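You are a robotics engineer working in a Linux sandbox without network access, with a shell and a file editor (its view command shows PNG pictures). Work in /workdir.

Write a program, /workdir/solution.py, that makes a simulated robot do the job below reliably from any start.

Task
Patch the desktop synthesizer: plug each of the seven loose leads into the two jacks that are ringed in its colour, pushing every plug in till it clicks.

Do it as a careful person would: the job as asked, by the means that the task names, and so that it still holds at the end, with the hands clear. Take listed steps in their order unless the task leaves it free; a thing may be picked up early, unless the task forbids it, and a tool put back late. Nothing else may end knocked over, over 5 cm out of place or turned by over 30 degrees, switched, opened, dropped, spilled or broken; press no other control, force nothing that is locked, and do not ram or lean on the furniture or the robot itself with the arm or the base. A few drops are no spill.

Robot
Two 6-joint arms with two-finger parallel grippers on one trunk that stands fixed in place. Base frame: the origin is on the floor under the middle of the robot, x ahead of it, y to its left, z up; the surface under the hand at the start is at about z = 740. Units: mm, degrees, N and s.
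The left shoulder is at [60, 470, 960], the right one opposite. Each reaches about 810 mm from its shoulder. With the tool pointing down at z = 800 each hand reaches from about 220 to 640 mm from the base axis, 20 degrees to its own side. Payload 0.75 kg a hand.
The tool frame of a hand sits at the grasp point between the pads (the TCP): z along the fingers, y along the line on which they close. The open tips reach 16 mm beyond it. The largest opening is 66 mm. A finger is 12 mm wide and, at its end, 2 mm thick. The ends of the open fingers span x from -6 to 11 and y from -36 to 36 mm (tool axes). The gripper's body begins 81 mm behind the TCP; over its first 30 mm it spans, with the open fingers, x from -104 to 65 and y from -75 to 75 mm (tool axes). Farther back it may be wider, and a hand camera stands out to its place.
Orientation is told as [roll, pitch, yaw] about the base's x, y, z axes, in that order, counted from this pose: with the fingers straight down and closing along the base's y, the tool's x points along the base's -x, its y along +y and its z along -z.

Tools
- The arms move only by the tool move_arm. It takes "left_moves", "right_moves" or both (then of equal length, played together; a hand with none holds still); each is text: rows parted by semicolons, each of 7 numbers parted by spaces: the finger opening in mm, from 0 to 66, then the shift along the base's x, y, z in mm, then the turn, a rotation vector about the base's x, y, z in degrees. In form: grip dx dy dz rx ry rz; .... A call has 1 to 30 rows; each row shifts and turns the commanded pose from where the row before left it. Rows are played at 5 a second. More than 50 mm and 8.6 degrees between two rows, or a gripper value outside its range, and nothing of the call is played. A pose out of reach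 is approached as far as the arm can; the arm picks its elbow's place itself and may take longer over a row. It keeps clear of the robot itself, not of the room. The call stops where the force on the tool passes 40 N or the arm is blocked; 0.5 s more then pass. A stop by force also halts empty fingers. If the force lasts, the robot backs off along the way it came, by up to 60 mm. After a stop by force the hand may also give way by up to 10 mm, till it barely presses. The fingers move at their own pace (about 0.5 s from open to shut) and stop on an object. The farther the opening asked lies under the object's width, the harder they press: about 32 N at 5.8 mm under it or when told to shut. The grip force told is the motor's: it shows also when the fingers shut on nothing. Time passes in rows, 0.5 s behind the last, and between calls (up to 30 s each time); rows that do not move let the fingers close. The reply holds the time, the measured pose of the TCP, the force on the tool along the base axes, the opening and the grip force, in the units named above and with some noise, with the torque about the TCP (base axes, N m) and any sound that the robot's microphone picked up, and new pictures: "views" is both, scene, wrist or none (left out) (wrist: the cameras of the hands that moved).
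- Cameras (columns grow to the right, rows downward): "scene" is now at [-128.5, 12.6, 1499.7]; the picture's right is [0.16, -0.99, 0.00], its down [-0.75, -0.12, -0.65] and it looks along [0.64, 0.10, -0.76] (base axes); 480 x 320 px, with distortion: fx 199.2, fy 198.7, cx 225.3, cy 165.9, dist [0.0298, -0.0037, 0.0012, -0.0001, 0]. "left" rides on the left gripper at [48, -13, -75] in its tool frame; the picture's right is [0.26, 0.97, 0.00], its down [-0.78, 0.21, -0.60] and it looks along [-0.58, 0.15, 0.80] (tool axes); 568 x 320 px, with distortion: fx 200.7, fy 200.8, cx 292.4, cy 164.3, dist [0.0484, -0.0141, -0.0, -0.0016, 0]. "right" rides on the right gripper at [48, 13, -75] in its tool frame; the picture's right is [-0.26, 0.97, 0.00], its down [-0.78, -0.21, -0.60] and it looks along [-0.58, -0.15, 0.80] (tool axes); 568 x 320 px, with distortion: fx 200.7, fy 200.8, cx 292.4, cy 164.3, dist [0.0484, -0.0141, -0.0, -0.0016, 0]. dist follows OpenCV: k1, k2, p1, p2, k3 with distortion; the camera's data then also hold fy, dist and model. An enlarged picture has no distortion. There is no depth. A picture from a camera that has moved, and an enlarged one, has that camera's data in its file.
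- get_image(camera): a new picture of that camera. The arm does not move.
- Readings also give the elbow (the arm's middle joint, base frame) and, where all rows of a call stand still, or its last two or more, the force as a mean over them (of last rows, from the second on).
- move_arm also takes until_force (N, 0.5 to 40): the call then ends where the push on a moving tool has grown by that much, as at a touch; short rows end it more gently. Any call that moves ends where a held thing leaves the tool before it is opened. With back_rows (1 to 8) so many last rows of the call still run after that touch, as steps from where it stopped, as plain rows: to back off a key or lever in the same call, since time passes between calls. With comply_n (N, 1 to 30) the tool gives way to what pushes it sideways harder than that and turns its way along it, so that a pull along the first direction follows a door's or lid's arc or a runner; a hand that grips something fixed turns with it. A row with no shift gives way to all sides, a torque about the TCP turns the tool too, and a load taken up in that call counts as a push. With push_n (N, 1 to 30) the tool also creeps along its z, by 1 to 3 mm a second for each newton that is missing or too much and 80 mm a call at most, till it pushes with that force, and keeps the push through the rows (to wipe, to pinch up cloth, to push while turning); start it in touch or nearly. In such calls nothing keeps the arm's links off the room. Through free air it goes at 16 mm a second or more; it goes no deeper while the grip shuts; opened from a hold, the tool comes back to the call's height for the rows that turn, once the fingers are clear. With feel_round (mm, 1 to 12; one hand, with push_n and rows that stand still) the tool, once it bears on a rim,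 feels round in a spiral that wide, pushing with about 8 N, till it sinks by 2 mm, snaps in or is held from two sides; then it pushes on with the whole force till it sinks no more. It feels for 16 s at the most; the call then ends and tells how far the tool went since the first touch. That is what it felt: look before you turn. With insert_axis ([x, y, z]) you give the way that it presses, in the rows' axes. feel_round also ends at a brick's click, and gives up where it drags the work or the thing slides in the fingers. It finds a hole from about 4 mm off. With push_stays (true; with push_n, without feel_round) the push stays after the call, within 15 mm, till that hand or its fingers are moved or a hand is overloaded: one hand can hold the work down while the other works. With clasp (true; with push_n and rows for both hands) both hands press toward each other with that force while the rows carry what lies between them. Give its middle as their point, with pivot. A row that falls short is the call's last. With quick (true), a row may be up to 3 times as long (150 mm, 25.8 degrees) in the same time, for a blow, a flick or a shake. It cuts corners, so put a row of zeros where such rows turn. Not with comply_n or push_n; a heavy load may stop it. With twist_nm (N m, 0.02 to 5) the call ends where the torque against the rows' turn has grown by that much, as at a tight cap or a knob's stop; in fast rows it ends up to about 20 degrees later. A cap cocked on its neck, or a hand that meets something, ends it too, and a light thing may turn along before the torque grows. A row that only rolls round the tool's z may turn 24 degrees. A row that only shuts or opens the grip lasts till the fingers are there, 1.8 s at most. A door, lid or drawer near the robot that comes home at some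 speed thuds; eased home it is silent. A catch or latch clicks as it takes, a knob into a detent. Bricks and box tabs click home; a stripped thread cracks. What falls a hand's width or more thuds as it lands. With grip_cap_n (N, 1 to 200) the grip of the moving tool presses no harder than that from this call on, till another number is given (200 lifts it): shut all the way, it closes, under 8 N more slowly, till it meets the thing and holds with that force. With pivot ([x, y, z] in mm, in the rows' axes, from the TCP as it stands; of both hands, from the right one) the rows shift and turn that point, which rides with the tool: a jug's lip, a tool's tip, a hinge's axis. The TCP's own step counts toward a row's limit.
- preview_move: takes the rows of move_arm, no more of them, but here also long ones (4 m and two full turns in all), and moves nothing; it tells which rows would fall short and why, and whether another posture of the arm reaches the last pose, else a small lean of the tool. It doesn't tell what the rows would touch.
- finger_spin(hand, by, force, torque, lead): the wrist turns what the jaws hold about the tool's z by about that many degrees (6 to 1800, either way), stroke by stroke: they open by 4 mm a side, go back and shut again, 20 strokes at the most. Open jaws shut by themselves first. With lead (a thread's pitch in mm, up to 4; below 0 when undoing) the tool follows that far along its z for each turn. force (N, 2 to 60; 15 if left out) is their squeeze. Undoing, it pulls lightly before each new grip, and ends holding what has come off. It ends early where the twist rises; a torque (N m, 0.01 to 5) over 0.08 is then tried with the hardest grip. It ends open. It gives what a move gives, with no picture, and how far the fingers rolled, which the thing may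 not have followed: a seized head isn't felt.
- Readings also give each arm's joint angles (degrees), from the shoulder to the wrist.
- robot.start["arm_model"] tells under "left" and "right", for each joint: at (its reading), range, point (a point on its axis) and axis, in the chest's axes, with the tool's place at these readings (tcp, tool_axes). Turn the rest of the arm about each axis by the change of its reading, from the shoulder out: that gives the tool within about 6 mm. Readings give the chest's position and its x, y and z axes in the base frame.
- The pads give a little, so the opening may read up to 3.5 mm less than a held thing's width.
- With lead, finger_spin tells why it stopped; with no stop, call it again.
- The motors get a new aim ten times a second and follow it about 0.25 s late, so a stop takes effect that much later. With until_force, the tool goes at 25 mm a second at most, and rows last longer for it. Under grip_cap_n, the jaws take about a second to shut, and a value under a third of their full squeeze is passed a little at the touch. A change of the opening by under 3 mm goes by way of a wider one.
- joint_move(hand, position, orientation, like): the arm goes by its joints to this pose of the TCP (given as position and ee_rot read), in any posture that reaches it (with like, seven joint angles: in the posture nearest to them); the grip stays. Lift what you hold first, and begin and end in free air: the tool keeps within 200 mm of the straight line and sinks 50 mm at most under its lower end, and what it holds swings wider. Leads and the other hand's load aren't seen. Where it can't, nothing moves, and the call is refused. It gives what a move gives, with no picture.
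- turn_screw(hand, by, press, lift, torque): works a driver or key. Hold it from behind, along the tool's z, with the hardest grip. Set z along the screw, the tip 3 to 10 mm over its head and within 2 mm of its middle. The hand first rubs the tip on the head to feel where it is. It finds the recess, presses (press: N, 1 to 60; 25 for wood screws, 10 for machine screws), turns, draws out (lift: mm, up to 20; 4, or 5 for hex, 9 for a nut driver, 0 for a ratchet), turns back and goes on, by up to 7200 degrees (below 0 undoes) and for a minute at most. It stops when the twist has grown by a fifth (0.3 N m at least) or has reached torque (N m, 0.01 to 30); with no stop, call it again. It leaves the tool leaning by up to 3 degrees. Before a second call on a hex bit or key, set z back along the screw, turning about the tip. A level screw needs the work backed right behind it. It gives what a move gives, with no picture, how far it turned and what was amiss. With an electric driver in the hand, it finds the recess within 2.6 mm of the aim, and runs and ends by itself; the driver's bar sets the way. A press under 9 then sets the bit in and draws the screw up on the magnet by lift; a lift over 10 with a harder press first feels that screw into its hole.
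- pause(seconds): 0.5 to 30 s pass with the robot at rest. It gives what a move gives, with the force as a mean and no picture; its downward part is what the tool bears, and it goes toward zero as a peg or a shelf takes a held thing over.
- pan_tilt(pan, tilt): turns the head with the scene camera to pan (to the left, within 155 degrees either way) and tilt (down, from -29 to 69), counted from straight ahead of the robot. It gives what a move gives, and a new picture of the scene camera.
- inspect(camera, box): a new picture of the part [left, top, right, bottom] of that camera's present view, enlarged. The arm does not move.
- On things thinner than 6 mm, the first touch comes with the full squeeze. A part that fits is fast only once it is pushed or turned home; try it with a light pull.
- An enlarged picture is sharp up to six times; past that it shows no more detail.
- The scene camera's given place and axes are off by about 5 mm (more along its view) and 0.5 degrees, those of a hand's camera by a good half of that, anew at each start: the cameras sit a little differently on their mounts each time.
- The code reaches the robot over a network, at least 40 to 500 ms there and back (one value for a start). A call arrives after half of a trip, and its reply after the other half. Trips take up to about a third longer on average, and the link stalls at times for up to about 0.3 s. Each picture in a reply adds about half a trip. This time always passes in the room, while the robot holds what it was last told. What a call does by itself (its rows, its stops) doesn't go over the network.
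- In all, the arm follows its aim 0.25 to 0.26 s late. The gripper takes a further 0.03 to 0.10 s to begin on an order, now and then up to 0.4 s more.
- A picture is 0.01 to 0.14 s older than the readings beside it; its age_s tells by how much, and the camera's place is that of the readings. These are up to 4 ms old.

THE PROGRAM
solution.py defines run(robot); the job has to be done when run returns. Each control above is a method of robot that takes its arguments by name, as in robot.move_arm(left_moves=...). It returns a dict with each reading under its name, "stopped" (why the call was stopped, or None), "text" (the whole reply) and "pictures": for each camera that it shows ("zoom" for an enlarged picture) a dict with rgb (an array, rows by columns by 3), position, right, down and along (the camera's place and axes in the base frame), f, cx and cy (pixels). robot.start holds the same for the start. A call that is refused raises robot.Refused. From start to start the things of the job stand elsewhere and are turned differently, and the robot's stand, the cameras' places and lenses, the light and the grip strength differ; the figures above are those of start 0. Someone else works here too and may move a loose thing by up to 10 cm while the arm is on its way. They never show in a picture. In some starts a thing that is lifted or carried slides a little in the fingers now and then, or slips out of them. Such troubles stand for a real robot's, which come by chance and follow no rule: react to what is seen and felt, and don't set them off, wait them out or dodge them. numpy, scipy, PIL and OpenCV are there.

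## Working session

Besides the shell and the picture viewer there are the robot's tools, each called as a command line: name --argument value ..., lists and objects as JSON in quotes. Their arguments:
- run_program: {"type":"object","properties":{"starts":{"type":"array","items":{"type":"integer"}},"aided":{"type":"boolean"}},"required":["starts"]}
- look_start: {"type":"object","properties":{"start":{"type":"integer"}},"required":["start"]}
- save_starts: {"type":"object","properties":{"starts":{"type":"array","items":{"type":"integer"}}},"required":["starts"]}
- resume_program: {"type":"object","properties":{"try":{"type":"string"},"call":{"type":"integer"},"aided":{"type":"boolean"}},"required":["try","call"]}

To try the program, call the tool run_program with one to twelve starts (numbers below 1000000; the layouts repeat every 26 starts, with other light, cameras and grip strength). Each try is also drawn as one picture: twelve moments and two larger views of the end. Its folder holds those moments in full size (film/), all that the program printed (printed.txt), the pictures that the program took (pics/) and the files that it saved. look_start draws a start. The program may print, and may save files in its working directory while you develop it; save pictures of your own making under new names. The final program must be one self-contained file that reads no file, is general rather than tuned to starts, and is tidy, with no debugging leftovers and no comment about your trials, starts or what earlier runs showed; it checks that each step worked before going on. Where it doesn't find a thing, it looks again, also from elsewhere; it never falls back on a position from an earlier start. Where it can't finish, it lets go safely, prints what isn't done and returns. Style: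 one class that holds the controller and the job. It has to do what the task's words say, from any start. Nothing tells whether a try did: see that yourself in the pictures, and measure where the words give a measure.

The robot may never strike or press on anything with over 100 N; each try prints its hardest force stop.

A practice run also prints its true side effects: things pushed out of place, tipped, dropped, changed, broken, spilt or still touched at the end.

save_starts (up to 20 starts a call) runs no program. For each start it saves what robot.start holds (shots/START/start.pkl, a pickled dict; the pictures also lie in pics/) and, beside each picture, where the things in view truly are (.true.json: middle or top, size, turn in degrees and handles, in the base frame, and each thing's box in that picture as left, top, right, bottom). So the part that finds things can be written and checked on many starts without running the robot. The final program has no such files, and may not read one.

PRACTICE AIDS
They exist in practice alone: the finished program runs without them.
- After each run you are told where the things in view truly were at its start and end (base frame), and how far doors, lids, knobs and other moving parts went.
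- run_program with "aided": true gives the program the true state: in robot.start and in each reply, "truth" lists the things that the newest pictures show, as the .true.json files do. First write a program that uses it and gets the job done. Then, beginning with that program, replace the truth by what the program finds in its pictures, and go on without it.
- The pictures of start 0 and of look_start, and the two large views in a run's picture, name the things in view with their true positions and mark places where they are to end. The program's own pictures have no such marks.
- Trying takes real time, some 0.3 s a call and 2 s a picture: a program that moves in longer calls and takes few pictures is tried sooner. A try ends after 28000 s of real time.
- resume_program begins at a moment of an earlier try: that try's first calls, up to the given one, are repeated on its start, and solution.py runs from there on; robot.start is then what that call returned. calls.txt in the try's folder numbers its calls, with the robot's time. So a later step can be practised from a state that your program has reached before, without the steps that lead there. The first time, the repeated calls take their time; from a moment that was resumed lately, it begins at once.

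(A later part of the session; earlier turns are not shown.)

View /workdir/tmp/c049.png

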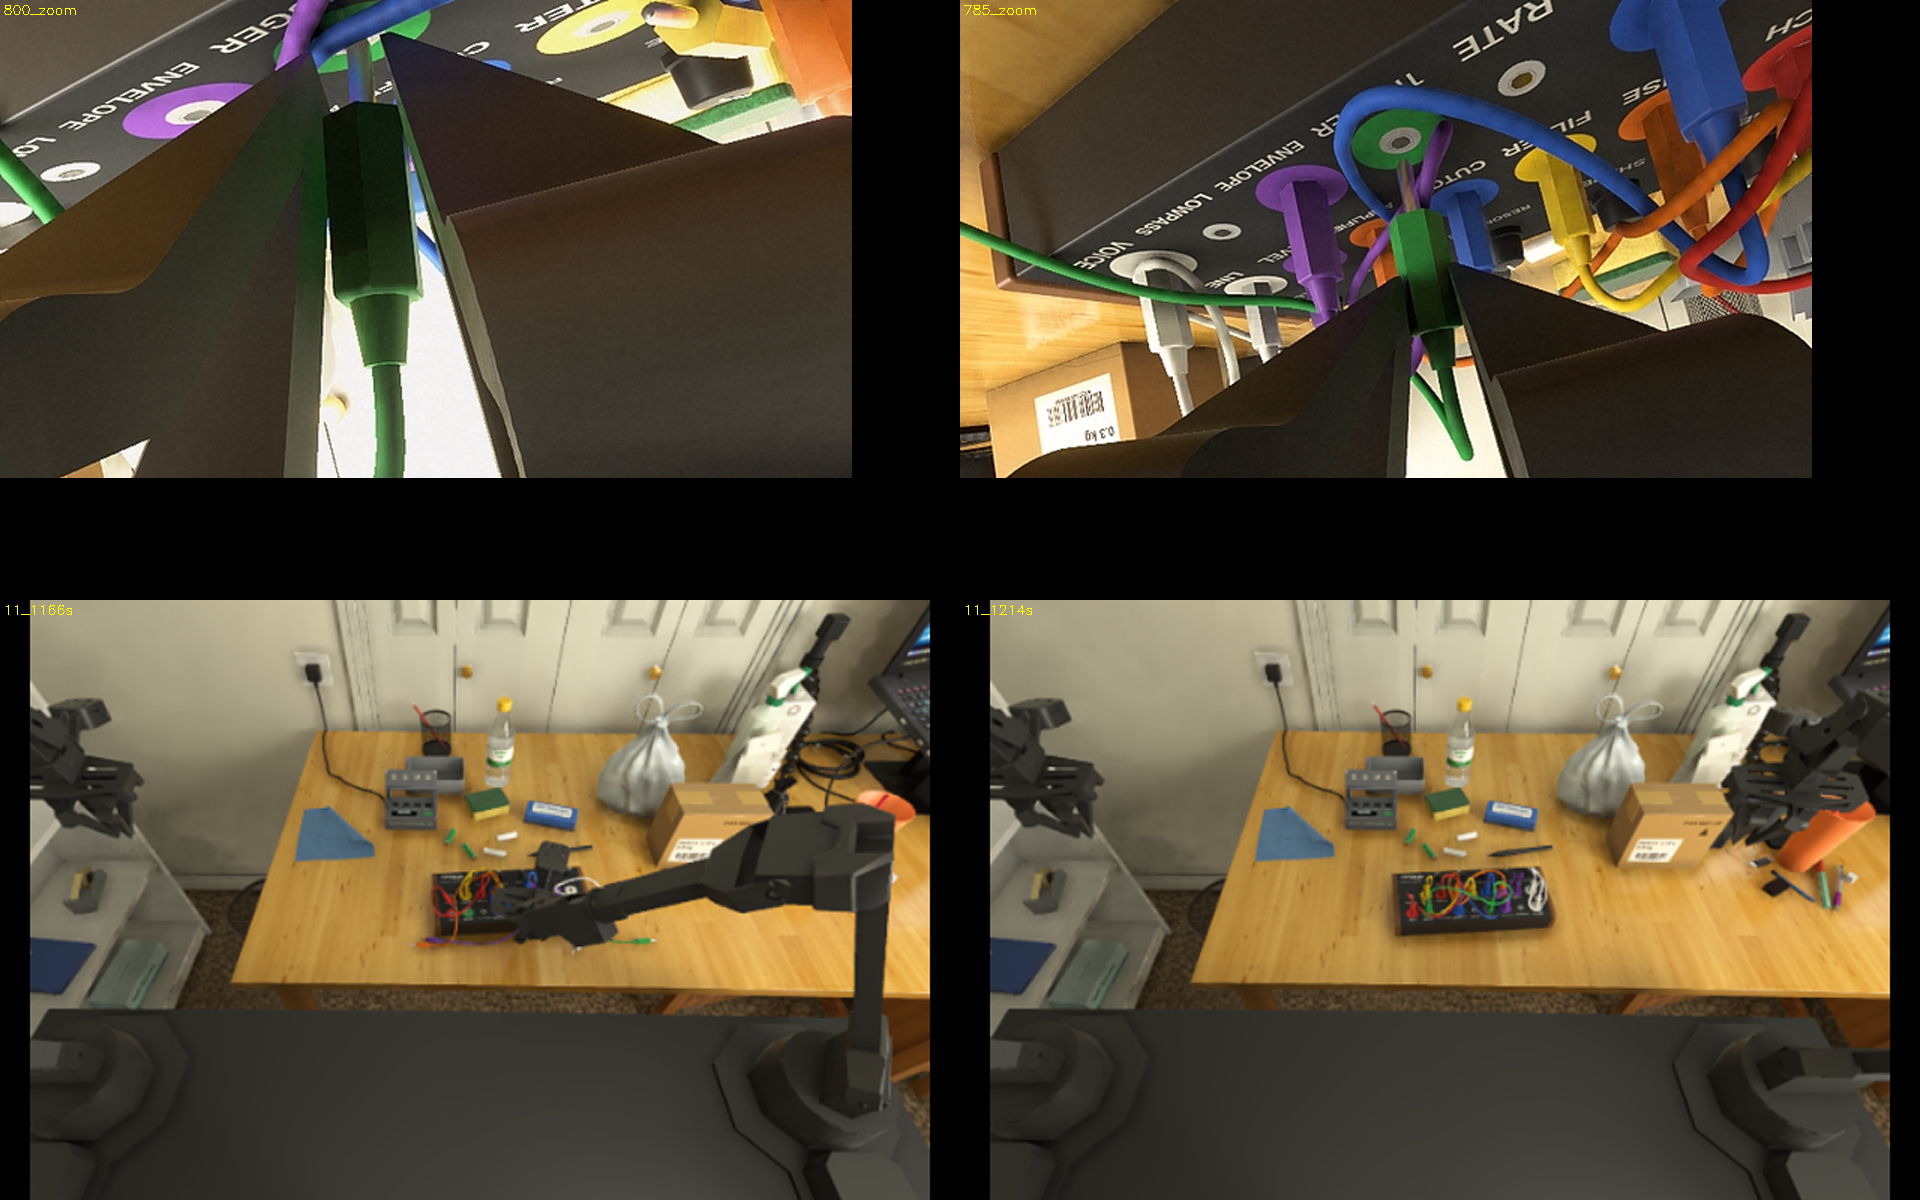

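```bash
cd /workdir && for s in $(seq 207 218); do cmp solution.py runs/046_start$s/solution.py || echo differs $s; done; python3 -c "import ast;ast.parse(open('solution.py').read());print('parses')"; grep -nE "open\(|truth|imwrite|pickle|aided" solution.py; tail -3 solution.py
```

```text
parses

def run(robot):
    Patcher(robot).run()
```

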